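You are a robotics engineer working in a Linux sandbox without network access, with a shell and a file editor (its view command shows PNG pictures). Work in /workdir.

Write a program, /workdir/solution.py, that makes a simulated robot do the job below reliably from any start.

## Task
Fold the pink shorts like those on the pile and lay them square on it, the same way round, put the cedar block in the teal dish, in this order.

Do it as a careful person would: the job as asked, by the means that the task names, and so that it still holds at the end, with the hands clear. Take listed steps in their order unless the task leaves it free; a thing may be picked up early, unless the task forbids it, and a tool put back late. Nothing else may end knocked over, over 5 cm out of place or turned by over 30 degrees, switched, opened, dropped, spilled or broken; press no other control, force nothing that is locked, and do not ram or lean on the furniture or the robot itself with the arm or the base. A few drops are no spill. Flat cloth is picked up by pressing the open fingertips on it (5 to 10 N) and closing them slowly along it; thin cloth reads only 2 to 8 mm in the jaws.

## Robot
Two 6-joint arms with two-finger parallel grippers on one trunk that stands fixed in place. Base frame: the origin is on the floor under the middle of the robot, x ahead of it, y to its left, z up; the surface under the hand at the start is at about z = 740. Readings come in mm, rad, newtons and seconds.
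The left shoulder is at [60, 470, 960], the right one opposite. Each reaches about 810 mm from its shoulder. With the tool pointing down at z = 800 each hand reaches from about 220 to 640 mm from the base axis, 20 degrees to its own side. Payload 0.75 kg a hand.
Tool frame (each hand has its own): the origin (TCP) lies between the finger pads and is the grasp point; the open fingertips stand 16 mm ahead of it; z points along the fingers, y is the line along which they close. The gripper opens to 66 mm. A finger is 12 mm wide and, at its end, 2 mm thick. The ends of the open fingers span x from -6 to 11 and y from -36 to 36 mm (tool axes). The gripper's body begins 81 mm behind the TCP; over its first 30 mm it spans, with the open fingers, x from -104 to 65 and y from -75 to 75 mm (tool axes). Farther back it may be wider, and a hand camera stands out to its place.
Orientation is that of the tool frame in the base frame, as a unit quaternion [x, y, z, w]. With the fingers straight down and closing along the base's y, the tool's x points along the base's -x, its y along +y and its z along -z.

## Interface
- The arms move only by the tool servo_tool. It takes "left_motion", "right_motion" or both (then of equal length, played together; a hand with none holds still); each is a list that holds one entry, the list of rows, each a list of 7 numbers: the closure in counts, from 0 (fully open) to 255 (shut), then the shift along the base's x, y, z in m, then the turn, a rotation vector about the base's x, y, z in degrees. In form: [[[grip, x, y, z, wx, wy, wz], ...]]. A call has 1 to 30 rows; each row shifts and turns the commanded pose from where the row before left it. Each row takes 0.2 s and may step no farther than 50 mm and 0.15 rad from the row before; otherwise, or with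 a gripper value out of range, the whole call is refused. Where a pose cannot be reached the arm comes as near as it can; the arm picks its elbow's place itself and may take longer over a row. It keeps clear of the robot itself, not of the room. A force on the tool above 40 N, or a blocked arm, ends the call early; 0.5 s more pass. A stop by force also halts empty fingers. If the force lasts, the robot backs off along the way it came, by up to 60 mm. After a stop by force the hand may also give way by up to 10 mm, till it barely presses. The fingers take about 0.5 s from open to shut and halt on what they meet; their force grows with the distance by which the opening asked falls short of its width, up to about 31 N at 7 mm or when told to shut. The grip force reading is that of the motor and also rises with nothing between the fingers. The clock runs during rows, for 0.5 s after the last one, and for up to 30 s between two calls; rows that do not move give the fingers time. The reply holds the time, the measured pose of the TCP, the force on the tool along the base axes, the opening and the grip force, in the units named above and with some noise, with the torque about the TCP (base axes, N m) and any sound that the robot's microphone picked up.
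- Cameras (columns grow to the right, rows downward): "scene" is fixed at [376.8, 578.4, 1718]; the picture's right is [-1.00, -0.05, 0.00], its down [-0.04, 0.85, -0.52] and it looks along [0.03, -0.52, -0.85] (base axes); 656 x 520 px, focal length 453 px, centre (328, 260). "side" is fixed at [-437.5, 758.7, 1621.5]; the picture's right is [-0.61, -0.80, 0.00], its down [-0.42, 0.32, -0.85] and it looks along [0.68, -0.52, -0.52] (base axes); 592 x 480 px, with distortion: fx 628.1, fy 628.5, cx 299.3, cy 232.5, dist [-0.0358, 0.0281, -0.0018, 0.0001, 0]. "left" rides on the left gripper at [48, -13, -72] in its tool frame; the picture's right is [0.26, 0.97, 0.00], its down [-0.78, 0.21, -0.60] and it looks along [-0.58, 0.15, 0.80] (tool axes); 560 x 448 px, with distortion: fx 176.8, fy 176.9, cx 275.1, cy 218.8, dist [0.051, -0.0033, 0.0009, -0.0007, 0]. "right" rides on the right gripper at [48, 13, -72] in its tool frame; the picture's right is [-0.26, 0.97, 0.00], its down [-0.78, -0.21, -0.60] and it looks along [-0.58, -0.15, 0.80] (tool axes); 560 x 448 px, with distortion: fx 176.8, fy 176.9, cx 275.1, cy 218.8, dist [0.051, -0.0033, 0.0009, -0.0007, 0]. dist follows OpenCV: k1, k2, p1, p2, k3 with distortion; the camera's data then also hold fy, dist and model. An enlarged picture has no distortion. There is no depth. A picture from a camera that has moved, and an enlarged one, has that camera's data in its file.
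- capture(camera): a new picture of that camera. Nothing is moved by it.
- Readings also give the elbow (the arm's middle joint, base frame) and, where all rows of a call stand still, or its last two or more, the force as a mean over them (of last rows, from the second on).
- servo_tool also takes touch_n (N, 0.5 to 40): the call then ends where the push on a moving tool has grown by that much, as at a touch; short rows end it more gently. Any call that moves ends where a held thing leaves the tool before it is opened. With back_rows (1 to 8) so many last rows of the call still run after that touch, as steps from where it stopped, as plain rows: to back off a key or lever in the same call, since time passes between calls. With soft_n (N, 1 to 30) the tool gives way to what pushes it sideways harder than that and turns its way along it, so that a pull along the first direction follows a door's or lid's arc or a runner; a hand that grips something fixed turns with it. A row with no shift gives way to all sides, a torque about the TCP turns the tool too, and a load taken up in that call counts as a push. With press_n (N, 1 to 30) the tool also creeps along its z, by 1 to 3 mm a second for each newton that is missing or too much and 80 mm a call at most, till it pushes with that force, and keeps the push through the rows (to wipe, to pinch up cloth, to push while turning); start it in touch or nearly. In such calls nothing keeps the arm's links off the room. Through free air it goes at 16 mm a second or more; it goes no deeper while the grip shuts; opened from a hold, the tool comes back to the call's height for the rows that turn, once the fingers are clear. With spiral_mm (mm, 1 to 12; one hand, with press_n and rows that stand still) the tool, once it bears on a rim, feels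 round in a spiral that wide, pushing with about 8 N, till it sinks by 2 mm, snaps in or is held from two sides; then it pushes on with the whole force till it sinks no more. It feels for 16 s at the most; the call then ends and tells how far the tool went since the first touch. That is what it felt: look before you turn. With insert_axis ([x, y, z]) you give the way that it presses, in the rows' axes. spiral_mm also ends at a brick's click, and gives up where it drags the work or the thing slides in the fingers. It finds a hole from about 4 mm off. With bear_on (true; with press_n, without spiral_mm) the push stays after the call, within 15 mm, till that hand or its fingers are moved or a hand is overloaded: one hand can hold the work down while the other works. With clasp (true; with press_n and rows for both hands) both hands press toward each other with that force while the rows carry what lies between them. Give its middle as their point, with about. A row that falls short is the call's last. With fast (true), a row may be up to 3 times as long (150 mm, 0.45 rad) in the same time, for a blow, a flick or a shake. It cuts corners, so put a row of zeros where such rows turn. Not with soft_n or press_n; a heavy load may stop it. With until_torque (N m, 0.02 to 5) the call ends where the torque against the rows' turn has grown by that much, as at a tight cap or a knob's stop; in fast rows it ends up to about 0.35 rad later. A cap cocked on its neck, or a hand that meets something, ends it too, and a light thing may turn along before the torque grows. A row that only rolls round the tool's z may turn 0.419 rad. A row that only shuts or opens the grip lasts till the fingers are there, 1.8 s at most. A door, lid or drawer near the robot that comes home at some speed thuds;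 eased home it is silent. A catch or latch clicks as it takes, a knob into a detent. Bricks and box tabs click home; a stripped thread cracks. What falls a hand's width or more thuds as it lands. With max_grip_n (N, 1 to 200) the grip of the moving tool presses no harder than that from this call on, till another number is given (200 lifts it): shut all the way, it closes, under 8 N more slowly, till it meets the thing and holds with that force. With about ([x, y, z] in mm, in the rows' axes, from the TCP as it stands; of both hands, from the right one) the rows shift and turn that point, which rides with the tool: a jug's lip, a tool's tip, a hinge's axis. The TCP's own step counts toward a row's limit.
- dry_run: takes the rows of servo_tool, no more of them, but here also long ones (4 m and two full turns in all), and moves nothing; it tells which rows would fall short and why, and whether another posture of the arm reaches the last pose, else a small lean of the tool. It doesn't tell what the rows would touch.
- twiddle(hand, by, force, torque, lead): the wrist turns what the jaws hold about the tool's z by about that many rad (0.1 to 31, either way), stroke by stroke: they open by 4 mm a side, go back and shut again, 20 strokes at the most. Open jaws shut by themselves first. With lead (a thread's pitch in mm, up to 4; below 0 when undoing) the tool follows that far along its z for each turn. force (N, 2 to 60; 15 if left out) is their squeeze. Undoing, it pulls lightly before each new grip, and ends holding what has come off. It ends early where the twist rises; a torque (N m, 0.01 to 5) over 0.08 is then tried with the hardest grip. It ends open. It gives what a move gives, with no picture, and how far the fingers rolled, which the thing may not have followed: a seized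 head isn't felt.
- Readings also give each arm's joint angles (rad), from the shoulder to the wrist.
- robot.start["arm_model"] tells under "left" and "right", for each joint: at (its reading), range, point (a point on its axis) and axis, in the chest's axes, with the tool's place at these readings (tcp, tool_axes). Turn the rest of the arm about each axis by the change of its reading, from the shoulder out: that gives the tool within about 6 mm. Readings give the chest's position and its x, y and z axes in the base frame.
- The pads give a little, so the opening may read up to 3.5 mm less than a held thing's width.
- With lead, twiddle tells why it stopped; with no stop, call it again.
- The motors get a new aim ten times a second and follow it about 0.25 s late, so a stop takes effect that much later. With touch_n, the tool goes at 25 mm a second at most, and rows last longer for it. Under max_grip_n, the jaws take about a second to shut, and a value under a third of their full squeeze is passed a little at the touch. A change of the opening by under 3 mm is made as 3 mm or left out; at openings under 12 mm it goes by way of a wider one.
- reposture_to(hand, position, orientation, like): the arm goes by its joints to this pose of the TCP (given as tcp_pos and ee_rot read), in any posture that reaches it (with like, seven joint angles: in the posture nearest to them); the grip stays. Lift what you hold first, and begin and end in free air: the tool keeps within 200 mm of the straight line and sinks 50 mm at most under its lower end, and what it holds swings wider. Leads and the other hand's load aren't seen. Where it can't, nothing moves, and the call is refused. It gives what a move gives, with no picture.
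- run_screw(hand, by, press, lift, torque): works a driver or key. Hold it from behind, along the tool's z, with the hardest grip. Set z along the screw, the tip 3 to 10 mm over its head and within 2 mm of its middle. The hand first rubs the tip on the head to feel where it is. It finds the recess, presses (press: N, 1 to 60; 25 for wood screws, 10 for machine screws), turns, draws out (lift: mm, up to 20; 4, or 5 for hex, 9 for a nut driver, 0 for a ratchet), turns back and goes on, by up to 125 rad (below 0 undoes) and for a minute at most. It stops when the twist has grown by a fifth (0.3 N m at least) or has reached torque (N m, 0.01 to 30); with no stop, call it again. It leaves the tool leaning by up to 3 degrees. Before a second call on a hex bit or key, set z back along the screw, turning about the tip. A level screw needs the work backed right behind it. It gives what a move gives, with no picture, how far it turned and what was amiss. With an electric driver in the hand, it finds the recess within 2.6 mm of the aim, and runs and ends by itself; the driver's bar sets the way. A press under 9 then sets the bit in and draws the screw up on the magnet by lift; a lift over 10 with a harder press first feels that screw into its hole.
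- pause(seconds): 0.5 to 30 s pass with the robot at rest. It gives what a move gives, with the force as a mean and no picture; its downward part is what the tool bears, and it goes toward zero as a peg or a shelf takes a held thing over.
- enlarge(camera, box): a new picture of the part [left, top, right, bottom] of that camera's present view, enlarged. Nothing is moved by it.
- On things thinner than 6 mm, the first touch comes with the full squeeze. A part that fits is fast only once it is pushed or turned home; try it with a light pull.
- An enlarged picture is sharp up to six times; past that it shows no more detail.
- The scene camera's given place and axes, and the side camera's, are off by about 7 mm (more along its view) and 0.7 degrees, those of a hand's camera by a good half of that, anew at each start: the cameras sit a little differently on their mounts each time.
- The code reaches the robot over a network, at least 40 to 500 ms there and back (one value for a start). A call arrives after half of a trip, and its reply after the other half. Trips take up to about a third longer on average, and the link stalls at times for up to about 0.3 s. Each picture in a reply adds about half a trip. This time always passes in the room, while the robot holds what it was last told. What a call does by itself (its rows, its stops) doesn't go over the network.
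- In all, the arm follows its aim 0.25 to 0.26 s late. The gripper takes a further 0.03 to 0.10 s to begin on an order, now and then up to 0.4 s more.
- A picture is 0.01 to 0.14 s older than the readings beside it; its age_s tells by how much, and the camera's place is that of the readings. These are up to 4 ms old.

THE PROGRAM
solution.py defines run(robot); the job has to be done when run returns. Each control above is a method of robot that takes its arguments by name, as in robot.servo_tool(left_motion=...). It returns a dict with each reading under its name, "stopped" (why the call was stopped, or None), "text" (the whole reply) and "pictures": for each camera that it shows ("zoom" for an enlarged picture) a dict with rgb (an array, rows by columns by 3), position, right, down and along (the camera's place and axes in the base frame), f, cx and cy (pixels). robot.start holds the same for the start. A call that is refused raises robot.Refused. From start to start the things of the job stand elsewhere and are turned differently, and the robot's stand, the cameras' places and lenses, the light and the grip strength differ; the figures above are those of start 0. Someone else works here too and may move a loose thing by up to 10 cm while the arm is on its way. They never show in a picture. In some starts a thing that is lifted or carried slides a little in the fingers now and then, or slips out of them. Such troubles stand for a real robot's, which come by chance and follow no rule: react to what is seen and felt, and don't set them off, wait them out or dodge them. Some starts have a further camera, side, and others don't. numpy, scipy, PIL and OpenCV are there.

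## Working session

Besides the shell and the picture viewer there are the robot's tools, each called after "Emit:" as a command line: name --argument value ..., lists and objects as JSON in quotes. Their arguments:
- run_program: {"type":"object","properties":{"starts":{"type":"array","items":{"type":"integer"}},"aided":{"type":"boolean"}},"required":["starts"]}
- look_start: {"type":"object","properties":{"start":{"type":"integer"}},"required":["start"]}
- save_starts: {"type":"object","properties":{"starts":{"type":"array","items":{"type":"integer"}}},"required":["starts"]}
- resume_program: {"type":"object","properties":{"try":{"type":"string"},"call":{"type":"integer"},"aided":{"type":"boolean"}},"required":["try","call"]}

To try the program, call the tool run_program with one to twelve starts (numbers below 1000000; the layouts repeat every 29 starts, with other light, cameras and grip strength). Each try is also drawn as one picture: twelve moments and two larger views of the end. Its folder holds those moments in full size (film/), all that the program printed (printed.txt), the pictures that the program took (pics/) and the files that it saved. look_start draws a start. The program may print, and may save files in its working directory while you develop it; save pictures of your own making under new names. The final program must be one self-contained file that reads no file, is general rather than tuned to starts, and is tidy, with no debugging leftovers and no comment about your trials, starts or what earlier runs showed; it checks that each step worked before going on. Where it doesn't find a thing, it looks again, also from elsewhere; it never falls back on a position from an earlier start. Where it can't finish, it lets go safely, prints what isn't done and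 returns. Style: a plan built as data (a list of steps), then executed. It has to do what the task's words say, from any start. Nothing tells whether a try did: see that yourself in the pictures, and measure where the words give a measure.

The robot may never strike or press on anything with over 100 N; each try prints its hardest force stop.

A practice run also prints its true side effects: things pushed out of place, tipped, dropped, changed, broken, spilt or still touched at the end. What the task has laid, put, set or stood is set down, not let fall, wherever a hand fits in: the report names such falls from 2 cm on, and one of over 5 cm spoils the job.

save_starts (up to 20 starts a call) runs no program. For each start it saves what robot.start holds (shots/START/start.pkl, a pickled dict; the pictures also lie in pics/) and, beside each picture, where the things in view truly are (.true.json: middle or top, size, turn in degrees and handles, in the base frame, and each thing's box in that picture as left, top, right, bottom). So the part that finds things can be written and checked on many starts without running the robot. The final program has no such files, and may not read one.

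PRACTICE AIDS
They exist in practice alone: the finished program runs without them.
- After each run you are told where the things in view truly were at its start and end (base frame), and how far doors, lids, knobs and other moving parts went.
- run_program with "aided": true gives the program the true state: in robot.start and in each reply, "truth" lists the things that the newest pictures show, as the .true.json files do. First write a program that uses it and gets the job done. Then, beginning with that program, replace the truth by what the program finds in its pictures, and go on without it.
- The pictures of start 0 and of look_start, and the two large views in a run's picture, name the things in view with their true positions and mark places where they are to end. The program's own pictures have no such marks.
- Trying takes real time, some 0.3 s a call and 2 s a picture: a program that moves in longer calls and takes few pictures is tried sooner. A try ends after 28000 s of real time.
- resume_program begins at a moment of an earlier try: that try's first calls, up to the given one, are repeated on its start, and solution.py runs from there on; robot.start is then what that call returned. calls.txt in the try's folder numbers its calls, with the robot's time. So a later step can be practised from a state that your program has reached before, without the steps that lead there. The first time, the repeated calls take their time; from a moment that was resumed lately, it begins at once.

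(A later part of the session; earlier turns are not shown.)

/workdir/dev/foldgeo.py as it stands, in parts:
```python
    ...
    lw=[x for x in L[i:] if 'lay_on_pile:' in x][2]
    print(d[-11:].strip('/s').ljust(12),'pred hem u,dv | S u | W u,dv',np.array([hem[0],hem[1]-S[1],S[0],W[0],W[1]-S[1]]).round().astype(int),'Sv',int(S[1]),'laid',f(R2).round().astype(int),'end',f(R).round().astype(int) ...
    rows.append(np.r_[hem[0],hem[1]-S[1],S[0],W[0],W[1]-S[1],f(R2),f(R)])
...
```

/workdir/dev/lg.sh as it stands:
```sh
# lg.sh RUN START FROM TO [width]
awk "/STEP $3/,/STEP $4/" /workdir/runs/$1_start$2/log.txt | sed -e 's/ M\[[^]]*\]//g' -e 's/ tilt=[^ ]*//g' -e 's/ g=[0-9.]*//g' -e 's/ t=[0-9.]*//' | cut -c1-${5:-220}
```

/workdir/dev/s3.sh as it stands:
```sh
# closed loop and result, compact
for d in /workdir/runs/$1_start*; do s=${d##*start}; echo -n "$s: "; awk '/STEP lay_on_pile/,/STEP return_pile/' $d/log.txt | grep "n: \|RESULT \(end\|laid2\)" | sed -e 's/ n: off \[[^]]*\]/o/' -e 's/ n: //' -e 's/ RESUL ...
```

Emit:
run_program --starts '[19,21,3,60,83,71,73,80,89,93,96,99]' --aided true

```text
start 19: the program ran to its end; ended at 241 s after 211 calls; force stops 0; side effects: none; picture: runs/027_start19/film.png
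truly, at the start (base frame, mm): pink shorts middle [476.0, -60.0, 743.0], its own corners (two of the hem, then the upper outer ends) [[238.0, -377.0, 746.0], [238.0, 257.0, 746.0], [718.0, 139.0, 746.0], [717.0, -255.0, 750.0]], the middle of its top edge [718.0, -60.0, 743.0], 100% lying open; cedar block middle [721.0, -427.0, 751.0], turned -169.0 degrees; teal dish top [585.0, 321.0, 744.0], turned -84.0 degrees; folded blue shorts middle [391.0, -545.0, 764.0], turned -83.0 degrees; folded yellow shorts middle [398.0, -550.0, 748.0], turned -86.0 degrees; teal dish middle [585.0, 321.0, 751.0], turned -84.0 degrees
truly, at the end (base frame, mm): pink shorts middle [386.0, -534.0, 783.0], its own corners (two of the hem, then the upper outer ends) [[450.0, -694.0, 773.0], [470.0, -707.0, 789.0], [514.0, -599.0, 773.0], [517.0, -577.0, 807.0]], the middle of its top edge [524.0, -403.0, 781.0], 30% lying open; cedar block middle [584.0, 317.0, 755.0], turned -15.0 degrees; teal dish top [585.0, 321.0, 744.0], turned -84.0 degrees; folded blue shorts middle [405.0, -554.0, 764.0], turned -88.0 degrees; folded yellow shorts middle [414.0, -552.0, 748.0], turned -90.0 degrees; teal dish middle [585.0, 321.0, 751.0], turned -84.0 degrees
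The folded shorts seem to lie up to 17 mm off the pile's edges.

start 21: the program ran to its end; ended at 128 s after 105 calls; force stops 0; side effects: none; picture: runs/027_start21/film.png
truly, at the start (base frame, mm): pink shorts middle [426.0, 40.0, 743.0], its own corners (two of the hem, then the upper outer ends) [[188.0, -277.0, 746.0], [188.0, 357.0, 746.0], [668.0, 239.0, 746.0], [667.0, -155.0, 750.0]], the middle of its top edge [668.0, 40.0, 743.0], 100% lying open; cedar block middle [719.0, -252.0, 751.0], turned -98.0 degrees; teal dish top [638.0, 364.0, 744.0], turned -117.0 degrees; folded blue shorts middle [342.0, -457.0, 764.0], turned -80.0 degrees; folded yellow shorts middle [349.0, -462.0, 748.0], turned -83.0 degrees; teal dish middle [638.0, 364.0, 751.0], turned -117.0 degrees
truly, at the end (base frame, mm): pink shorts middle [402.0, 54.0, 743.0], its own corners (two of the hem, then the upper outer ends) [[178.0, -240.0, 753.0], [135.0, 328.0, 746.0], [624.0, 260.0, 745.0], [651.0, -120.0, 753.0]], the middle of its top edge [641.0, 72.0, 759.0], 96% lying open; cedar block middle [719.0, -252.0, 751.0], turned -98.0 degrees; teal dish top [638.0, 364.0, 744.0], turned -117.0 degrees; folded blue shorts middle [342.0, -457.0, 764.0], turned -80.0 degrees; folded yellow shorts middle [349.0, -462.0, 748.0], turned -83.0 degrees; teal dish middle [638.0, 364.0, 751.0], turned -117.0 degrees
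Stopped: the flat shorts are not to be seen. Not done: take the shorts by their middle line; fold the shorts in half; find the halved shorts; slide the pile within reach of both hands; find the cross line of the shorts; measure the pile; take the shorts by their cross line; fold the shorts onto the pile; check the folded shorts; slide the pile back to its place; put the block in the dish

start 3: the program ran to its end; ended at 295 s after 199 calls; force stops 0; side effects: none; picture: runs/027_start3/film.png
truly, at the start (base frame, mm): pink shorts middle [426.0, 90.0, 743.0], its own corners (two of the hem, then the upper outer ends) [[188.0, -227.0, 746.0], [188.0, 407.0, 746.0], [668.0, 289.0, 746.0], [667.0, -105.0, 750.0]], the middle of its top edge [668.0, 90.0, 743.0], 100% lying open; cedar block middle [638.0, -433.0, 751.0], turned -116.0 degrees; teal dish top [612.0, 424.0, 744.0], turned -82.0 degrees; folded blue shorts middle [359.0, -423.0, 764.0], turned -89.0 degrees; folded yellow shorts middle [365.0, -428.0, 748.0], turned -92.0 degrees; teal dish middle [612.0, 424.0, 751.0], turned -82.0 degrees
truly, at the end (base frame, mm): pink shorts middle [367.0, -415.0, 782.0], its own corners (two of the hem, then the upper outer ends) [[410.0, -589.0, 762.0], [410.0, -597.0, 777.0], [523.0, -458.0, 772.0], [508.0, -477.0, 797.0]], the middle of its top edge [515.0, -282.0, 793.0], 31% lying open; cedar block middle [611.0, 420.0, 755.0], turned -6.0 degrees; teal dish top [612.0, 424.0, 744.0], turned -82.0 degrees; folded blue shorts middle [381.0, -426.0, 764.0], turned -92.0 degrees; folded yellow shorts middle [392.0, -423.0, 748.0], turned -95.0 degrees; teal dish middle [612.0, 424.0, 751.0], turned -82.0 degrees

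start 60: the program ran to its end; ended at 264 s after 212 calls; force stops 0; side effects: none; picture: runs/027_start60/film.png
truly, at the start (base frame, mm): pink shorts middle [426.0, -10.0, 743.0], its own corners (two of the hem, then the upper outer ends) [[188.0, -327.0, 746.0], [188.0, 307.0, 746.0], [668.0, 189.0, 746.0], [667.0, -205.0, 750.0]], the middle of its top edge [668.0, -10.0, 743.0], 100% lying open; cedar block middle [604.0, -350.0, 751.0], turned -61.0 degrees; teal dish top [456.0, 394.0, 744.0], turned -90.0 degrees; teal dish middle [456.0, 394.0, 751.0], turned -90.0 degrees; folded blue shorts middle [342.0, -506.0, 764.0], turned -86.0 degrees; folded yellow shorts middle [349.0, -511.0, 748.0], turned -88.0 degrees
truly, at the end (base frame, mm): pink shorts middle [342.0, -481.0, 781.0], its own corners (two of the hem, then the upper outer ends) [[415.0, -634.0, 773.0], [442.0, -636.0, 778.0], [492.0, -540.0, 772.0], [488.0, -507.0, 803.0]], the middle of its top edge [481.0, -343.0, 775.0], 31% lying open; cedar block middle [453.0, 393.0, 755.0], turned 166.0 degrees; teal dish top [456.0, 394.0, 744.0], turned -90.0 degrees; folded blue shorts middle [359.0, -503.0, 764.0], turned -85.0 degrees; folded yellow shorts middle [371.0, -491.0, 748.0], turned -88.0 degrees; teal dish middle [456.0, 394.0, 751.0], turned -90.0 degrees

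start 83: the program ran to its end; ended at 240 s after 209 calls; force stops 0; side effects: none; picture: runs/027_start83/film.png
truly, at the start (base frame, mm): pink shorts middle [426.0, -10.0, 743.0], its own corners (two of the hem, then the upper outer ends) [[188.0, -327.0, 746.0], [188.0, 307.0, 746.0], [668.0, 189.0, 746.0], [667.0, -205.0, 750.0]], the middle of its top edge [668.0, -10.0, 743.0], 100% lying open; cedar block middle [612.0, -456.0, 751.0], turned -160.0 degrees; teal dish top [645.0, 327.0, 744.0], turned -125.0 degrees; folded blue shorts middle [339.0, -521.0, 764.0], turned -89.0 degrees
truly, at the end (base frame, mm): pink shorts middle [318.0, -512.0, 782.0], its own corners (two of the hem, then the upper outer ends) [[393.0, -689.0, 773.0], [405.0, -691.0, 779.0], [458.0, -544.0, 773.0], [454.0, -562.0, 788.0]], the middle of its top edge [447.0, -366.0, 783.0], 30% lying open; cedar block middle [635.0, 314.0, 755.0], turned -16.0 degrees; teal dish top [645.0, 327.0, 744.0], turned -125.0 degrees; folded blue shorts middle [356.0, -534.0, 764.0], turned -93.0 degrees; folded yellow shorts middle [367.0, -537.0, 748.0], turned -96.0 degrees; teal dish middle [645.0, 327.0, 751.0], turned -125.0 degrees
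The folded shorts seem to lie up to 41 mm off the pile's edges.

start 71: the program ran to its end; ended at 228 s after 193 calls; force stops 0; side effects: none; picture: runs/027_start71/film.png
truly, at the start (base frame, mm): pink shorts middle [426.0, 40.0, 743.0], its own corners (two of the hem, then the upper outer ends) [[188.0, -277.0, 746.0], [188.0, 357.0, 746.0], [668.0, 239.0, 746.0], [667.0, -155.0, 750.0]], the middle of its top edge [668.0, 40.0, 743.0], 100% lying open; cedar block middle [713.0, -258.0, 751.0], turned -162.0 degrees; teal dish top [604.0, 438.0, 744.0], turned -128.0 degrees; folded blue shorts middle [313.0, -469.0, 764.0], turned -90.0 degrees; folded yellow shorts middle [319.0, -475.0, 748.0], turned -93.0 degrees; teal dish middle [604.0, 438.0, 751.0], turned -128.0 degrees
truly, at the end (base frame, mm): pink shorts middle [333.0, -467.0, 782.0], its own corners (two of the hem, then the upper outer ends) [[390.0, -638.0, 759.0], [406.0, -641.0, 781.0], [474.0, -513.0, 773.0], [471.0, -514.0, 801.0]], the middle of its top edge [472.0, -324.0, 789.0], 30% lying open; cedar block middle [602.0, 440.0, 755.0], turned -2.0 degrees; teal dish top [604.0, 438.0, 744.0], turned -128.0 degrees; folded blue shorts middle [341.0, -472.0, 764.0], turned -89.0 degrees; folded yellow shorts middle [351.0, -465.0, 748.0], turned -92.0 degrees; teal dish middle [604.0, 438.0, 751.0], turned -128.0 degrees

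start 73: the program ran to its end; ended at 326 s after 202 calls; force stops 0; side effects: none; picture: runs/027_start73/film.png
truly, at the start (base frame, mm): pink shorts middle [476.0, -60.0, 743.0], its own corners (two of the hem, then the upper outer ends) [[238.0, -377.0, 746.0], [238.0, 257.0, 746.0], [718.0, 139.0, 746.0], [717.0, -255.0, 750.0]], the middle of its top edge [718.0, -60.0, 743.0], 100% lying open; cedar block middle [716.0, -347.0, 751.0], turned -123.0 degrees; teal dish top [614.0, 294.0, 744.0], turned -87.0 degrees; folded blue shorts middle [398.0, -549.0, 764.0], turned -85.0 degrees; folded yellow shorts middle [404.0, -554.0, 748.0], turned -88.0 degrees; teal dish middle [614.0, 294.0, 751.0], turned -87.0 degrees
truly, at the end (base frame, mm): pink shorts middle [376.0, -545.0, 781.0], its own corners (two of the hem, then the upper outer ends) [[455.0, -710.0, 773.0], [470.0, -699.0, 796.0], [530.0, -590.0, 777.0], [509.0, -599.0, 799.0]], the middle of its top edge [516.0, -410.0, 796.0], 31% lying open; cedar block middle [616.0, 294.0, 755.0], turned -17.0 degrees; teal dish top [614.0, 294.0, 744.0], turned -87.0 degrees; folded blue shorts middle [397.0, -561.0, 764.0], turned -86.0 degrees; folded yellow shorts middle [409.0, -553.0, 748.0], turned -89.0 degrees; teal dish middle [614.0, 294.0, 751.0], turned -87.0 degrees

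start 80: the program ran to its end; ended at 214 s after 199 calls; force stops 0; side effects: none; picture: runs/027_start80/film.png
truly, at the start (base frame, mm): pink shorts middle [426.0, 90.0, 743.0], its own corners (two of the hem, then the upper outer ends) [[188.0, -227.0, 746.0], [188.0, 407.0, 746.0], [668.0, 289.0, 746.0], [667.0, -105.0, 750.0]], the middle of its top edge [668.0, 90.0, 743.0], 100% lying open; cedar block middle [702.0, -274.0, 751.0], turned 142.0 degrees; teal dish top [619.0, 453.0, 744.0], turned -123.0 degrees; teal dish middle [619.0, 453.0, 751.0], turned -123.0 degrees; folded blue shorts middle [356.0, -413.0, 764.0], turned -91.0 degrees; folded yellow shorts middle [362.0, -418.0, 748.0], turned -93.0 degrees
truly, at the end (base frame, mm): pink shorts middle [337.0, -400.0, 780.0], its own corners (two of the hem, then the upper outer ends) [[390.0, -578.0, 773.0], [411.0, -572.0, 788.0], [486.0, -438.0, 773.0], [486.0, -448.0, 797.0]], the middle of its top edge [474.0, -255.0, 792.0], 32% lying open; cedar block middle [616.0, 454.0, 755.0], turned 0.0 degrees; teal dish top [619.0, 453.0, 744.0], turned -123.0 degrees; folded blue shorts middle [365.0, -420.0, 764.0], turned -92.0 degrees; folded yellow shorts middle [375.0, -415.0, 748.0], turned -95.0 degrees; teal dish middle [619.0, 453.0, 751.0], turned -123.0 degrees
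The folded shorts seem to lie up to 16 mm off the pile's edges.

start 89: the program ran to its end; ended at 313 s after 221 calls; force stops 0; side effects: none; picture: runs/027_start89/film.png
truly, at the start (base frame, mm): pink shorts middle [426.0, -10.0, 743.0], its own corners (two of the hem, then the upper outer ends) [[188.0, -327.0, 746.0], [188.0, 307.0, 746.0], [668.0, 189.0, 746.0], [667.0, -205.0, 750.0]], the middle of its top edge [668.0, -10.0, 743.0], 100% lying open; cedar block middle [604.0, -350.0, 751.0], turned -61.0 degrees; teal dish top [456.0, 394.0, 744.0], turned -90.0 degrees; teal dish middle [456.0, 394.0, 751.0], turned -90.0 degrees; folded blue shorts middle [342.0, -506.0, 764.0], turned -86.0 degrees; folded yellow shorts middle [349.0, -511.0, 748.0], turned -88.0 degrees
truly, at the end (base frame, mm): pink shorts middle [321.0, -499.0, 781.0], its own corners (two of the hem, then the upper outer ends) [[396.0, -641.0, 773.0], [411.0, -656.0, 777.0], [484.0, -557.0, 773.0], [464.0, -548.0, 796.0]], the middle of its top edge [472.0, -368.0, 788.0], 31% lying open; cedar block middle [452.0, 393.0, 755.0], turned 168.0 degrees; teal dish top [456.0, 394.0, 744.0], turned -90.0 degrees; folded blue shorts middle [339.0, -512.0, 764.0], turned -86.0 degrees; folded yellow shorts middle [349.0, -505.0, 748.0], turned -90.0 degrees; teal dish middle [456.0, 394.0, 751.0], turned -90.0 degrees

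start 93: the program ran to its end; ended at 251 s after 200 calls; force stops 0; side effects: none; picture: runs/027_start93/film.png
truly, at the start (base frame, mm): pink shorts middle [476.0, 40.0, 743.0], its own corners (two of the hem, then the upper outer ends) [[238.0, -277.0, 746.0], [238.0, 357.0, 746.0], [718.0, 239.0, 746.0], [717.0, -155.0, 750.0]], the middle of its top edge [718.0, 40.0, 743.0], 100% lying open; cedar block middle [620.0, -338.0, 751.0], turned -118.0 degrees; teal dish top [611.0, 401.0, 744.0], turned -87.0 degrees; teal dish middle [611.0, 401.0, 751.0], turned -87.0 degrees; folded blue shorts middle [372.0, -458.0, 764.0], turned -83.0 degrees; folded yellow shorts middle [379.0, -463.0, 748.0], turned -85.0 degrees
truly, at the end (base frame, mm): pink shorts middle [377.0, -457.0, 782.0], its own corners (two of the hem, then the upper outer ends) [[443.0, -619.0, 773.0], [442.0, -619.0, 792.0], [543.0, -485.0, 756.0], [518.0, -506.0, 808.0]], the middle of its top edge [509.0, -320.0, 797.0], 31% lying open; cedar block middle [615.0, 399.0, 755.0], turned -9.0 degrees; teal dish top [611.0, 401.0, 744.0], turned -87.0 degrees; folded blue shorts middle [388.0, -467.0, 764.0], turned -90.0 degrees; folded yellow shorts middle [399.0, -466.0, 748.0], turned -93.0 degrees; teal dish middle [611.0, 401.0, 751.0], turned -87.0 degrees

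start 96: the program ran to its end; ended at 245 s after 191 calls; force stops 0; side effects: none; picture: runs/027_start96/film.png
truly, at the start (base frame, mm): pink shorts middle [426.0, -10.0, 743.0], its own corners (two of the hem, then the upper outer ends) [[188.0, -327.0, 746.0], [188.0, 307.0, 746.0], [668.0, 189.0, 746.0], [667.0, -205.0, 750.0]], the middle of its top edge [668.0, -10.0, 743.0], 100% lying open; cedar block middle [594.0, -419.0, 751.0], turned 57.0 degrees; teal dish top [430.0, 363.0, 744.0], turned -94.0 degrees; teal dish middle [430.0, 363.0, 751.0], turned -94.0 degrees; folded blue shorts middle [335.0, -496.0, 764.0], turned -84.0 degrees; folded yellow shorts middle [341.0, -501.0, 748.0], turned -87.0 degrees
truly, at the end (base frame, mm): pink shorts middle [353.0, -492.0, 782.0], its own corners (two of the hem, then the upper outer ends) [[421.0, -643.0, 742.0], [445.0, -657.0, 751.0], [486.0, -502.0, 767.0], [492.0, -519.0, 793.0]], the middle of its top edge [452.0, -325.0, 785.0], 30% lying open; cedar block middle [436.0, 361.0, 755.0], turned 164.0 degrees; teal dish top [430.0, 363.0, 744.0], turned -94.0 degrees; folded blue shorts middle [347.0, -501.0, 764.0], turned -85.0 degrees; folded yellow shorts middle [353.0, -495.0, 748.0], turned -87.0 degrees; teal dish middle [430.0, 363.0, 751.0], turned -94.0 degrees

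start 99: the program ran to its end; ended at 221 s after 193 calls; force stops 0; side effects: none; picture: runs/027_start99/film.png
truly, at the start (base frame, mm): pink shorts middle [426.0, -10.0, 743.0], its own corners (two of the hem, then the upper outer ends) [[188.0, -327.0, 746.0], [188.0, 307.0, 746.0], [668.0, 189.0, 746.0], [667.0, -205.0, 750.0]], the middle of its top edge [668.0, -10.0, 743.0], 100% lying open; cedar block middle [605.0, -389.0, 751.0], turned 91.0 degrees; teal dish top [604.0, 335.0, 744.0], turned -96.0 degrees; teal dish middle [604.0, 335.0, 751.0], turned -96.0 degrees
truly, at the end (base frame, mm): pink shorts middle [407.0, -494.0, 781.0], its own corners (two of the hem, then the upper outer ends) [[454.0, -668.0, 772.0], [477.0, -669.0, 781.0], [549.0, -563.0, 774.0], [548.0, -545.0, 800.0]], the middle of its top edge [563.0, -370.0, 773.0], 31% lying open; cedar block middle [604.0, 332.0, 755.0], turned -15.0 degrees; teal dish top [604.0, 335.0, 744.0], turned -96.0 degrees; folded blue shorts middle [422.0, -511.0, 764.0], turned -92.0 degrees; folded yellow shorts middle [432.0, -510.0, 748.0], turned -95.0 degrees; teal dish middle [604.0, 335.0, 751.0], turned -96.0 degrees
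```

```bash
cd /workdir; bash dev/s3.sh 027 | cut -c1-420; python3 dev/foldgeo.py 027 | cut -c1-190 | sed -e "s/pred hem u,dv | S u | W u,dv//"; python3 dev/mv.py pack 4 400 027 end
```

```text
19: o 31 0 1.7; o 24 -1 -0.1; o 12 -5 -1.6; o 3 -5 -1.1; o -1 -5 -1.5; pulled [64. 40.] [40. 42.] aside 5; laid2  [[181,-298,1],[199,-314,19],[249,-210,1],[261,-196,27],[277,-18,7]] 62.0 [402,-211] 13.0 end  [[181,-298,1],[199,-312,17],[247,-206,1],[251,-183,35],[264,-10,10]] 35.0 pile [401,-211] 13.0 beyond [-14.  17.  13.   2.]; 
21: 
3: o 26 -4 -1.0; o 15 -6 -2.9; o 7 -7 -3.4; o 3 -6 -1.7; o -1 -4 -0.9; pulled [63. 30.] [43. 32.] aside 4; laid2  [[177,-318,-7],[175,-326,9],[284,-185,0],[269,-202,25],[269,-11,24]] 62.0 [408,-198] 8.0 end  [[176,-319,-8],[174,-326,8],[283,-184,0],[268,-202,26],[267,-9,21]] 32.0 pile [408,-198] 8.0 beyond [-3.  1. 11.  2.]; 
60: o 33 -3 3.0; o 29 -2 2.4; o 18 -1 0.8; o 6 -1 0.1; o 0 -1 -0.1; pulled [66. 48.] [39. 46.] aside 11; laid2  [[186,-289,1],[213,-295,7],[272,-204,-1],[274,-170,32],[281,-9,6]] 49.0 [414,-200] 8.0 end  [[185,-289,1],[212,-294,7],[270,-203,0],[269,-169,32],[276,-6,4]] 32.0 pile [414,-200] 8.0 beyond [ -7.   8.   6. -21.]; 
71: o 20 -7 2.6; o 12 -4 1.5; o 0 -3 0.2; pulled [42. 28.] [22. 25.] aside 12; laid2  [[185,-322,-9],[201,-323,12],[273,-196,1],[269,-198,30],[274,-9,19]] 68.0 [373,-214] 5.0 end  [[185,-322,-9],[201,-324,11],[273,-196,1],[269,-198,30],[274,-8,17]] 37.0 pile [373,-214] 5.0 beyond [-0. -4. -3.  2.]; 
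73: o 24 -11 -0.5; o 23 -9 -1.6; o 17 -7 -3.1; o 8 -7 -3.9; o 2 -5 -3.8; o -0 -4 -2.8; pulled [80. 46.] [43. 44.] aside 9; laid2  [[188,-310,1],[203,-304,25],[277,-205,4],[259,-215,22],[290,-23,20]] 62.0 [407,-241] 10.0 end  [[188,-306,1],[204,-297,23],[271,-193,5],[250,-199,28],[269,-12,25]] 34.0 pile [407,-241] 10.0 beyond [-10.   3.  12.  -8.]; 
80: o 22 19 0.9; o 14 13 -0.0; o 1 7 -0.3; pulled [46. 28.] [31. 29.] aside -14; laid2  [[171,-309,2],[192,-304,18],[276,-179,-2],[282,-198,9],[278,-5,22]] 60.0 [402,-227] 3.0 end  [[171,-310,1],[192,-304,17],[263,-168,1],[262,-178,27],[246,9,27]] 28.0 pile [401,-227] 3.0 beyond [-14.  15.  16. -11.]; 
83: o 24 -9 7.5; o 13 -3 5.8; o 5 -3 4.9; o 1 -6 3.3; o -2 -8 2.2; pulled [38. 44.] [24. 44.] aside 14; laid2  [[188,-323,-8],[198,-333,-1],[265,-192,1],[260,-213,19],[275,-20,17]] 54.0 [410,-226] 6.0 end  [[184,-309,1],[194,-310,5],[241,-160,1],[239,-176,19],[227,16,16]] 41.0 pile [410,-226] 6.0 beyond [-41.  20.  25.  -4.]; 
89: o 32 1 -0.5; o 26 2 -2.2; o 19 -2 -3.8; o 8 -5 -4.4; o 1 -6 -3.5; pulled [70. 46.] [45. 46.] aside -9; laid2  [[189,-289,1],[202,-304,4],[283,-212,1],[263,-201,24],[284,-24,18]] 49.0 [413,-189] 9.0 end  [[189,-289,1],[202,-304,5],[282,-212,1],[263,-201,24],[282,-22,17]] 31.0 pile [413,-189] 9.0 beyond [  4.  -4.   9. -13.]; 
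93: o 19 -13 -5.4; o 15 -13 -6.8; o 11 -14 -8.1; o 9 -13 -7.4; o 4 -8 -5.2; o 1 -7 -4.6; pulled [82. 20.] [44. 22.] aside 0; laid2  [[195,-311,1],[193,-310,18],[294,-184,-21],[278,-207,22],[275,-18,28]] 56.0 [409,-228] 9.0 end  [[194,-311,1],[193,-310,19],[294,-176,-16],[269,-196,36],[260,-12,26]] 36.0 pile [409,-228] 9.0 beyond [ 4.  2.  8. -0.]; 
96: o 5 8 -1.5; o -1 1 -0.3; pulled [25.  3.] [13.  3.] aside -6; laid2  [[213,-298,-25],[229,-315,-16],[278,-161,-4],[287,-178,18],[261,16,13]] 58.0 [350,-214] 15.0 117 lay_on_pile:876 t=147.6 l[206,-166,794] e[10,12,-22] F[1,0,-7] w=25.5 g=0.0 M[-0.32,-0.17,-0.05] a[2.1,-1.0,0.1] tilt=-8.5 r[241,-318,799] e[-3,-1,3] F[-6,-6,1] w=26.0 g=0.1 M[0.13,-0.24,0.05] a[0.2,1.3,0.4] tilt=11.2 !! left hand out of reach, appro
99: o 27 -6 3.5; o 14 -4 1.6; o 3 -2 -0.1; pulled [44. 28.] [26. 30.] aside 11; laid2  [[177,-313,1],[200,-313,9],[269,-206,2],[272,-187,25],[279,-15,3]] 59.0 [428,-195] 9.0 end  [[176,-313,1],[198,-314,9],[267,-206,2],[265,-187,30],[275,-14,7]] 32.0 pile [428,-195] 9.0 beyond [-4. -2. 11. -2.]; 
027_start19   [ 209 -315  232  232 -152] Sv 90 laid [ 190 -288  277  255 -185] end [ 190 -295  264  249 -184] Sv -10 Hv -312 ['7.5', '7.5'] [ -7. -16. -11. -12.]
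027_start3    [ 193 -336  247  243 -155] Sv 94 laid [ 176 -311  269  276 -182] end [ 175 -314  267  276 -184] Sv -9 Hv -326 ['7.4', '5.8'] [ -5.  -2. -14.  -5.]
027_start60   [ 208 -301  248  235 -150] Sv 76 laid [ 200 -283  281  273 -178] end [ 198 -286  276  270 -180] Sv -6 Hv -294 ['8.1', '6.9'] [ -7. -18. -20.  -8.]
027_start71   [ 211 -343  220  247 -186] Sv 105 laid [ 193 -314  274  271 -188] end [ 193 -315  274  271 -189] Sv -8 Hv -324 ['7.3', '6.3'] [ -5.   8. -21.  21.]
027_start73   [ 199 -331  235  261 -187] Sv 94 laid [ 196 -284  290  268 -187] end [ 196 -290  269  260 -184] Sv -12 Hv -306 ['7.6', '8.4'] [ -7. -12. -16. -10.]
027_start80   [ 213 -297  251  241 -171] Sv 73 laid [ 182 -302  278  279 -184] end [ 182 -316  246  262 -182] Sv 9 Hv -310 ['6.7', '6.5'] [-0.  3. 16. -8.]
027_start83   [ 214 -329  228  220 -166] Sv 96 laid [ 193 -308  275  262 -182] end [ 189 -326  227  240 -184] Sv 16 Hv -310 ['8.3', '7.7'] [ -6.  -2. -32.  28.]
027_start89   [ 207 -315  251  241 -151] Sv 82 laid [ 196 -272  284  273 -182] end [ 196 -274  282  272 -184] Sv -22 Hv -304 ['7.5', '6.4'] [ -9. -28.   2.  -0.]
027_start93   [ 195 -320  240  218 -150] Sv 86 laid [ 194 -292  275  286 -178] end [ 194 -298  260  282 -174] Sv -12 Hv -311 ['4.6', '6.5'] [ -4.   1. -15. -11.]
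027_start96   [ 206 -336  233  215 -165] Sv 90 laid [ 221 -322  261  282 -186] end [ 221 -322  260  280 -186] Sv 15 Hv -315 ['8.1', '7.1'] [ -1.  -3. -11. -11.]
027_start99   [ 214 -311  233  252 -175] Sv 84 laid [ 188 -298  279  270 -182] end [ 187 -300  275  266 -182] Sv -14 Hv -314 ['7.8', '6.2'] [ -6.  -5. -19.  27.]
[ 206. -321.  238.  237. -164.  193. -298.  277.  272. -183.  193. -303.  264.  266. -183.]
[ 7. 14. 10. 14. 13. 11. 15.  7.  8.  3. 11. 16. 15. 12.  4.]
0.5640524250610658 0.432923024274236
```

View /workdir/dev/v.png

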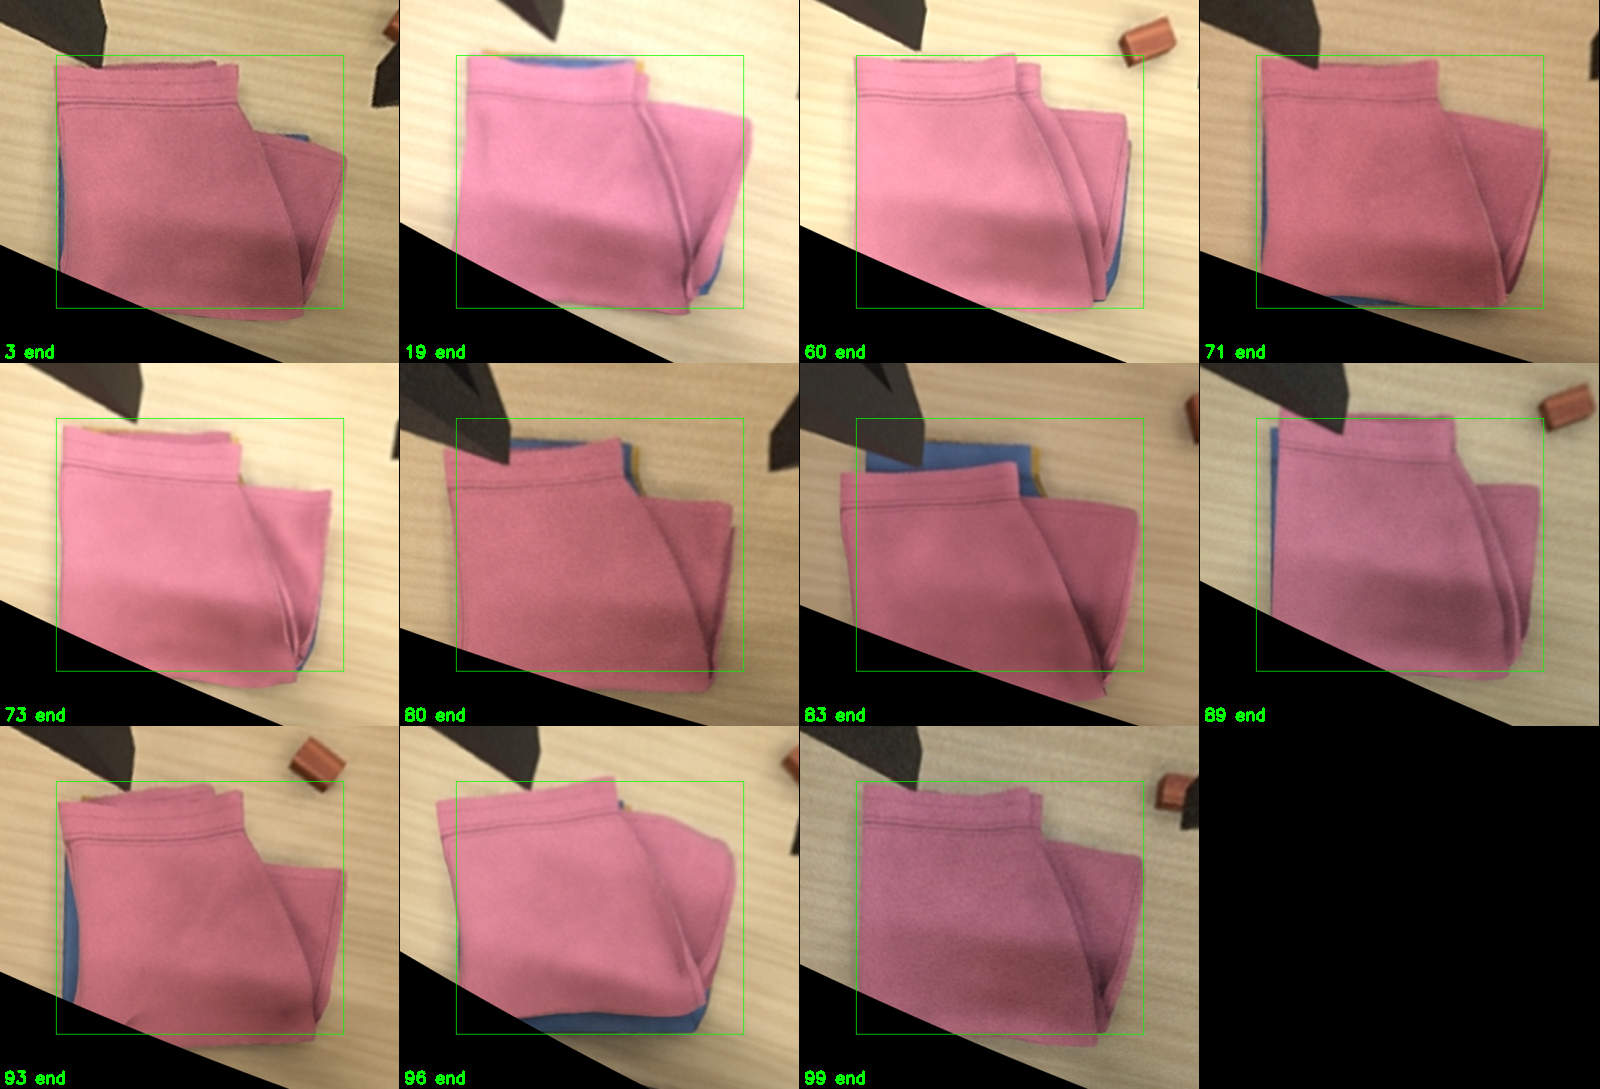

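```bash
cd /workdir; for s in 83 80 96; do echo "== $s"; bash dev/lg.sh 027 $s lay_on_pile see_packet 200 | grep -v "n: \|RESULT\|SNAP\|STEP" | tail -5 | sed -e 's/ lay_on_pile:[0-9]* / /' -e 's/ a\[[^]]*\]//g' | cut -c1-120; done; bash dev/lg.sh 027 21 survey XXX 170 | grep -v "press:\|slide:\|overlook" | sed -e 's/ a\[[^]]*\]//g'
```

```text
== 83
120 l[312,-158,799] e[14,2,5] F[8,-14,4] w=8.5 r[307,-300,796] e[0,3,2] F[9,9,-4] w=7.9 
124 l[313,-158,800] e[1,1,6] F[-5,12,6] w=8.3 r[306,-300,796] e[0,3,2] F[8,8,-5] w=7.9 
125 l[309,-157,795] e[-3,1,1] F[-2,4,4] w=26.5 r[304,-303,795] e[-3,0,1] F[4,4,-4] w=25.9 
126 l[262,-155,800] e[9,9,-16] F[4,-7,-4] w=25.2 r[244,-310,798] e[-4,-1,2] F[-5,-4,1] w=25.9 
127 l[253,-110,880] e[-1,0,-11] F[7,-15,-4] w=24.7 r[242,-310,894] e[-7,-2,-2] F[0,0,-6] w=25.9 
== 80
104 l[295,-149,801] e[15,4,7] F[1,4,5] w=6.7 r[305,-319,796] e[-1,3,2] F[9,8,-4] w=6.5 
108 l[295,-151,801] e[1,1,7] F[-5,13,7] w=6.7 r[304,-320,796] e[-1,1,2] F[8,7,-5] w=6.7 
109 l[297,-152,802] e[2,1,8] F[-1,3,-1] w=25.7 r[303,-322,796] e[-3,-1,2] F[7,4,-5] w=25.7 
110 l[239,-145,797] e[3,10,-19] F[0,1,-5] w=25.7 r[243,-326,800] e[-4,-2,4] F[-7,-5,0] w=25.7 
111 l[236,-96,879] e[0,4,-12] F[6,-13,-4] w=25.7 r[241,-327,894] e[-6,-3,-2] F[-1,0,-7] w=25.7 
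== 96
111 l[251,-158,794] e[10,7,0] F[-3,18,3] w=8.1 r[300,-298,796] e[-1,3,2] F[6,7,-3] w=7.1 
115 l[252,-158,794] e[-1,4,0] F[-4,17,6] w=7.8 r[300,-298,796] e[-1,3,2] F[6,6,-2] w=7.1 
116 l[251,-159,793] e[-2,4,-1] F[-3,8,4] w=26.0 r[300,-299,796] e[-1,2,2] F[3,3,-2] w=26.0 
117 l[206,-166,794] e[10,12,-22] F[1,0,-7] w=25.5 r[241,-318,799] e[-3,-1,3] F[-6,-6,1] w=26.0 !! left hand out of reach
118 l[201,-122,877] e[5,1,-14] F[4,-16,-4] w=26.0 r[240,-317,894] e[-4,0,-2] F[-1,0,-7] w=26.0 
STEP survey W=1
6 look_for:903 l[334,217,1057] e[3,-2,-3] F[9,-9,5] w=66.0 
 FIND DISH [634.3,368.8,-26.9] err[-3.7,4.8,0.1] 0.79 1.0 l[-0.0,-0.1,-0.1,-1.3,-0.7,0.7]off[0,8,3]
STEP centre_shorts W=21
 CAL [666.3,46.1,0.5] [-2,6] left[3.5,-0.8,1.6,1.1,9.0,2.1] right[-0.8,1.0,-4.0,-0.4,-2.0,-0.4] scene[-0.0,0.2,-0.1,-1.4,-5.4,1.8] side[-0.2,0.3,0.2,0.7,-1.6,1.5] [[1,9,0
 FIND SHORTS [661.1,82.6,5.3]  0.89 0.84 l[-0.1,-0.2,0.4,-1.1,2.1,-0.6]off[0,11,1] r[0.0,-0.1,0.2,-0.6,-1.4,1.1]off[-1,-3,1]
STEP join_legs W=95
 n: gaps [32.5 29.5];
STEP take_middle W=129
25 take_middle:610 l[538,141,889] e[-6,3,-3] F[-9,8,2] w=66.0 r[261,15,870] e[1,-3,-2] F[-8,-16,-2] w=66.0 
 FIND JOINED [664.4,81.0,2.7,22.5,0.6,19.8,-11.5]  0.84 0.67 l[-0.7,-0.0,-0.4,1.1,-3.4,-2.6]off[2,6,-1] r[-1.2,-1.0,0.9,-3.9,-1.5,5.9]off[-4,-3,6]
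 slit 65.6 -23.0
 SNAP pressed 33 [[187,-221,742],[157,301,742],[649,269,745],[672,-125,749]] [667,70,743] 756.0
34 pinch:446 l[626,73,748] e[6,1,11] F[-3,1,11] w=7.5 r[250,55,746] e[4,2,14] F[-3,-9,14] w=3.9 
 SNAP shut 36 [[181,-184,748],[172,300,752],[659,235,745],[665,-105,755]] [660,70,775] 775.0
37 take_middle:626 l[622,79,750] e[-8,-1,-19] F[8,-7,-5] w=6.8 r[261,46,827] e[0,-7,-23] F[3,6,-7] w=3.9 
 n: retreat [10 48];
 SNAP test 43 [[177,-162,755],[161,257,756],[651,238,746],[664,-99,756]] [658,80,774] 845.0
44 spread_legs:642 l[623,79,748] e[6,3,14] F[-8,9,13] w=7.0 
45 spread_legs:643 l[618,71,748] e[2,-5,14] F[-4,2,11] w=65.5 
46 spread_legs:644 l[346,418,1019] e[6,-2,-1] F[9,-1,2] w=65.8 
47 spread_legs:645 r[244,65,753] e[-3,-5,1] F[-6,-13,6] w=3.9 
48 spread_legs:646 r[244,66,750] e[-2,-4,-2] F[-8,-16,5] w=23.9 
49 spread_legs:647 r[245,108,838] e[-1,-7,-24] F[2,4,-7] w=23.9 
 SNAP spread 55 [[180,-258,744],[148,354,743],[632,261,745],[651,-122,754]] [640,69,754] 758.0
 FIND SHORTS [640.8,70.7,2.6]  0.86 0.71 l[0.1,0.5,-0.3,0.3,4.1,5.3]off[1,13,7] r[0.2,0.4,0.2,-1.6,-4.5,4.9]off[-2,-6,5]
 n: gaps [35.5 31. ];
66 take_middle:610 l[516,131,888] e[-7,2,-4] F[-9,8,1] w=65.8 r[238,23,870] e[0,-4,-2] F[-8,-16,-1] w=65.8 
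 FIND JOINED [648.7,73.2,3.0,40.1,5.0,30.7,-1.7]  0.81 0.54 l[-0.6,0.1,-0.4,-0.5,-2.1,-2.6]off[1,7,-1] r[-1.4,-0.8,0.7,0.7,-1.8,4.4]off[0,-4,4]
 slit 94.4 -18.0
 SNAP pressed 74 [[161,-198,749],[138,303,742],[630,262,745],[648,-131,753]] [654,65,747] 772.0
75 pinch:446 l[612,65,748] e[6,-2,12] F[8,-6,11] w=5.2 r[232,57,746] e[2,1,14] F[-4,-12,17] w=4.4 
 SNAP shut 77 [[159,-159,756],[152,300,750],[640,234,745],[646,-114,755]] [647,66,774] 780.0
78 take_middle:626 l[611,69,750] e[-7,-3,-18] F[16,-16,-5] w=4.7 r[244,47,829] e[-1,-10,-21] F[2,4,-8] w=4.4 
 n: retreat [-6 50];
 SNAP test 84 [[153,-137,755],[142,260,754],[634,235,745],[642,-111,755]] [647,72,772] 855.0
85 spread_legs:642 l[609,69,749] e[8,1,15] F[2,-1,10] w=4.7 
86 spread_legs:643 l[607,65,750] e[6,-3,16] F[0,-1,1] w=65.5 
87 spread_legs:644 l[344,416,1020] e[4,-4,0] F[9,-1,2] w=65.8 
88 spread_legs:645 r[230,69,751] e[-1,-5,-1] F[-7,-16,5] w=4.2 
89 spread_legs:646 r[230,71,750] e[0,-2,-2] F[8,16,5] w=24.2 
90 spread_legs:647 r[229,112,838] e[-1,-7,-24] F[2,3,-6] w=24.2 
 SNAP spread 96 [[178,-240,753],[135,328,746],[624,260,745],[651,-120,753]] [641,72,759] 765.0
 FIND SHORTS [642.1,83.7,2.8]  0.78 0.43 l[0.8,-0.3,0.5,0.4,2.2,1.5]off[2,11,4] r[0.5,-0.6,1.0,-0.8,-3.3,1.8]off[-1,-5,1]
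PRINT Stopped: the flat shorts are not to be seen. Not done: take the shorts by their middle line; fold the shorts in half; find the halved shorts; slide the pile within 
 SNAP failed 103 [[178,-240,753],[135,328,746],[624,260,745],[651,-120,753]] [641,72,759] 765.0
104 clear_hands:1027 l[329,208,1058] e[-1,-2,-2] F[-2,1,-3] w=65.8 r[329,-211,1055] e[-1,-1,-5] F[0,1,-5] w=66.0 
105 clear_hands:1028 l[340,418,1020] e[0,-2,0] F[10,-2,3] w=65.8 r[342,-421,1021] e[2,-1,1] F[8,2,3] w=66.0 
```

```bash
cd /workdir; ls runs/027_start21/pics/*.png | xargs -n1 basename | tr '\n' ' '; bash dev/lg.sh 027 21 join_legs take_middle 170| sed -e 's/ a\[[^]]*\]//g';  bash dev/lg.sh 027 21 take_middle XXX 170| sed -e 's/ a\[[^]]*\]//g' | grep press: | head -4; bash dev/lg.sh 026 21 join_legs halve 170| sed -e 's/ a\[[^]]*\]//g'
```

```text
000_left.png 000_right.png 000_scene.png 000_side.png 002_left.png 003_right.png 004_scene.png 005_side.png 007_left.png 008_scene.png 009_side.png 017_left.png 018_right.png 020_scene.png 021_side.png 029_left.png 030_right.png 032_scene.png 033_side.png 037_scene.png 038_right.png 041_scene.png 042_right.png 044_left.png 045_right.png 046_scene.png 047_side.png 048_scene.png 049_right.png 064_scene.png 066_left.png 067_right.png 068_scene.png 069_side.png 077_left.png 079_right.png 080_scene.png 081_side.png 084_scene.png 085_right.png 088_scene.png 089_right.png 091_left.png 092_right.png 093_scene.png 094_side.png 095_scene.png 096_right.png 111_scene.png 113_left.png 114_right.png 115_scene.png 116_side.png 117_scene.png 118_right.png STEP join_legs W=95
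 n: gaps [32.5 29.5];
20 slide:561 l[257,206,859] e[1,0,7] F[2,-2,5] w=66.0 r[283,-117,852] e[-3,-6,0] F[-5,-9,1] w=66.0 
21 press:423 l[255,207,762] e[-1,1,7] F[2,-2,4] w=66.0 r[285,-112,759] e[-1,-1,4] F[1,2,4] w=66.0 
22 press:427 l[255,208,745] e[-2,3,11] F[-5,6,25] w=66.0 r[285,-111,744] e[-1,-1,10] F[-3,-6,15] w=65.5 
23 slide:565 l[266,161,745] e[5,7,11] F[-6,12,24] w=66.0 r[290,-66,745] e[9,-4,10] F[-4,-11,16] w=65.3 
24 slide:566 l[264,160,777] e[-7,6,-8] F[-1,0,-7] w=66.0 r[286,-68,772] e[-6,-5,-13] F[1,2,-6] w=66.0 
STEP take_middle W=129
30 press:423 l[612,82,756] e[-4,6,-4] F[-12,11,4] w=66.0 r[247,46,757] e[1,-4,2] F[1,1,3] w=66.0 
31 press:427 l[624,73,748] e[4,2,11] F[-11,10,15] w=66.0 r[248,51,746] e[3,-2,14] F[0,-3,19] w=66.0 
51 press:423 l[273,168,761] e[1,0,6] F[0,-2,4] w=65.8 r[273,-62,759] e[0,-1,4] F[1,2,5] w=65.8 
52 press:427 l[273,168,745] e[3,0,11] F[1,1,18] w=66.0 r[274,-60,744] e[0,1,11] F[-2,-3,14] w=65.5 
STEP join_legs W=124
 n: gaps [31.  29.5];
20 slide:563 l[255,204,858] e[0,-1,6] F[1,-1,4] w=66.0 r[282,-117,852] e[-1,-6,0] F[-6,-8,2] w=66.0 
21 press:427 l[254,205,762] e[-1,1,7] F[2,-2,4] w=66.0 r[283,-112,759] e[0,-2,4] F[0,2,4] w=66.0 
22 press:431 l[255,205,745] e[-1,1,11] F[-3,5,23] w=66.0 r[284,-111,744] e[1,-2,10] F[-2,-2,14] w=65.5 
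23 slide:567 l[264,161,745] e[4,6,11] F[-5,13,24] w=66.0 r[288,-66,744] e[9,-5,10] F[-4,-10,15] w=65.3 
24 slide:568 l[262,161,777] e[-7,6,-8] F[0,0,-6] w=66.0 r[284,-68,772] e[-5,-6,-13] F[1,2,-7] w=66.0 
STEP take_middle W=220
25 take_middle:612 l[536,140,889] e[-5,3,-3] F[-9,9,1] w=66.0 r[259,15,870] e[1,-4,-2] F[-7,-15,0] w=66.0 
 FIND JOINED [661.6,79.9,2.6,24.0,0.5,15.9,-15.5]  0.84 0.62 l[0.3,-0.5,0.8,-0.7,-2.1,1.2]off[1,9,-1] r[-0.9,-0.3,-0.5,0.5,0.0,-5.3]off[-2,-3,5]
 slit 85.2 -20.0
30 press:427 l[608,78,755] e[-6,3,-5] F[-13,12,5] w=66.0 r[245,46,758] e[1,-5,2] F[0,1,4] w=66.0 
31 press:431 l[620,70,748] e[2,-2,12] F[-10,10,15] w=66.0 r[246,51,745] e[3,-3,14] F[-5,-13,20] w=66.0 
 SNAP pressed 33 [[188,-222,742],[158,308,742],[650,267,745],[671,-127,749]] [667,68,743] 756.0
34 pinch:450 l[623,70,748] e[4,-2,12] F[4,-3,10] w=7.0 r[247,55,746] e[4,1,14] F[3,3,15] w=3.4 
 SNAP shut 36 [[182,-185,747],[172,295,756],[659,237,746],[669,-106,749]] [661,70,765] 775.0
37 take_middle:628 l[619,79,750] e[-8,0,-19] F[17,-16,-6] w=6.5 r[259,46,827] e[1,-7,-23] F[2,3,-7] w=3.4 
 n: retreat [20 46];
 SNAP test 43 [[177,-166,753],[159,254,756],[647,242,746],[665,-100,749]] [658,79,762] 844.0
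STEP halve W=484
```

```bash
cd /workdir; python3 - <<'E'
import cv2,numpy as np
def im(d,f):
    a=cv2.imread(f'runs/{d}/pics/{f}.png'); h,w=a.shape[:2]; return cv2.resize(a,(480,384))
d='027_start21'
ims=[im(d,f) for f in('030_right','038_right','042_right','049_right','079_right','085_right','089_right','096_right')]
cv2.imwrite('dev/v.png',np.vstack([np.hstack(ims[i:i+4]) for i in range(0,8,4)]))
E
grep -h "retreat\|slit\|FIND JOINED" runs/027_start*/log.txt | cut -c1-62 | paste - - - | sed 's/FIND JOINED//'
```

```text
  [713.0,65.9,5.2,48.9,8.4,-2.5,-12.1]  0.86 0.74 l	 slit 53.5 -5.0	 n: retreat [36 28];
  [664.4,81.0,2.7,22.5,0.6,19.8,-11.5]  0.84 0.67 l	 slit 65.6 -23.0	 n: retreat [10 48];
  [648.7,73.2,3.0,40.1,5.0,30.7,-1.7]  0.81 0.54 l[	 slit 94.4 -18.0	 n: retreat [-6 50];
  [658.8,91.6,3.6,39.5,18.8,-2.9,-6.9]  0.87 0.74 l	 slit 49.9 4.0	 n: retreat [32 34];
  [660.5,79.2,5.4,33.7,24.7,-12.0,-10.5]  0.89 0.73	 slit 61.1 8.0	 n: retreat [36 38];
  [667.1,75.0,2.6,44.0,17.8,-21.8,-15.5]  0.87 0.74	 slit 60.8 3.0	 n: retreat [38 38];
  [711.5,69.9,5.0,51.1,5.4,-8.8,-19.0]  0.86 0.79 l	 slit 60.5 -1.0	 n: retreat [38 40];
  [659.2,87.0,1.3,34.9,26.8,-10.5,-11.8]  0.86 0.67	 slit 59.5 3.0	 n: retreat [30 30];
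  [660.6,76.9,5.2,41.6,19.7,-9.8,-14.1]  0.86 0.7 l	 slit 64.2 0.0	 n: retreat [32 46];
  [655.5,75.8,3.8,16.7,2.5,17.5,-13.4]  0.86 0.69 l	 slit 55.8 -23.0	 n: retreat [26 48];
  [707.6,90.9,3.7,37.5,27.6,-28.1,-16.5]  0.89 0.76	 slit 58.5 10.0	 n: retreat [36 34];
  [670.7,76.0,6.0,48.2,10.2,-4.1,-0.3]  0.85 0.78 l	 slit 58.5 6.0	 n: retreat [34 36];
  [656.5,77.4,5.5,41.6,17.3,-14.3,-10.8]  0.88 0.71	 slit 69.7 4.0	 n: retreat [24 34];
```

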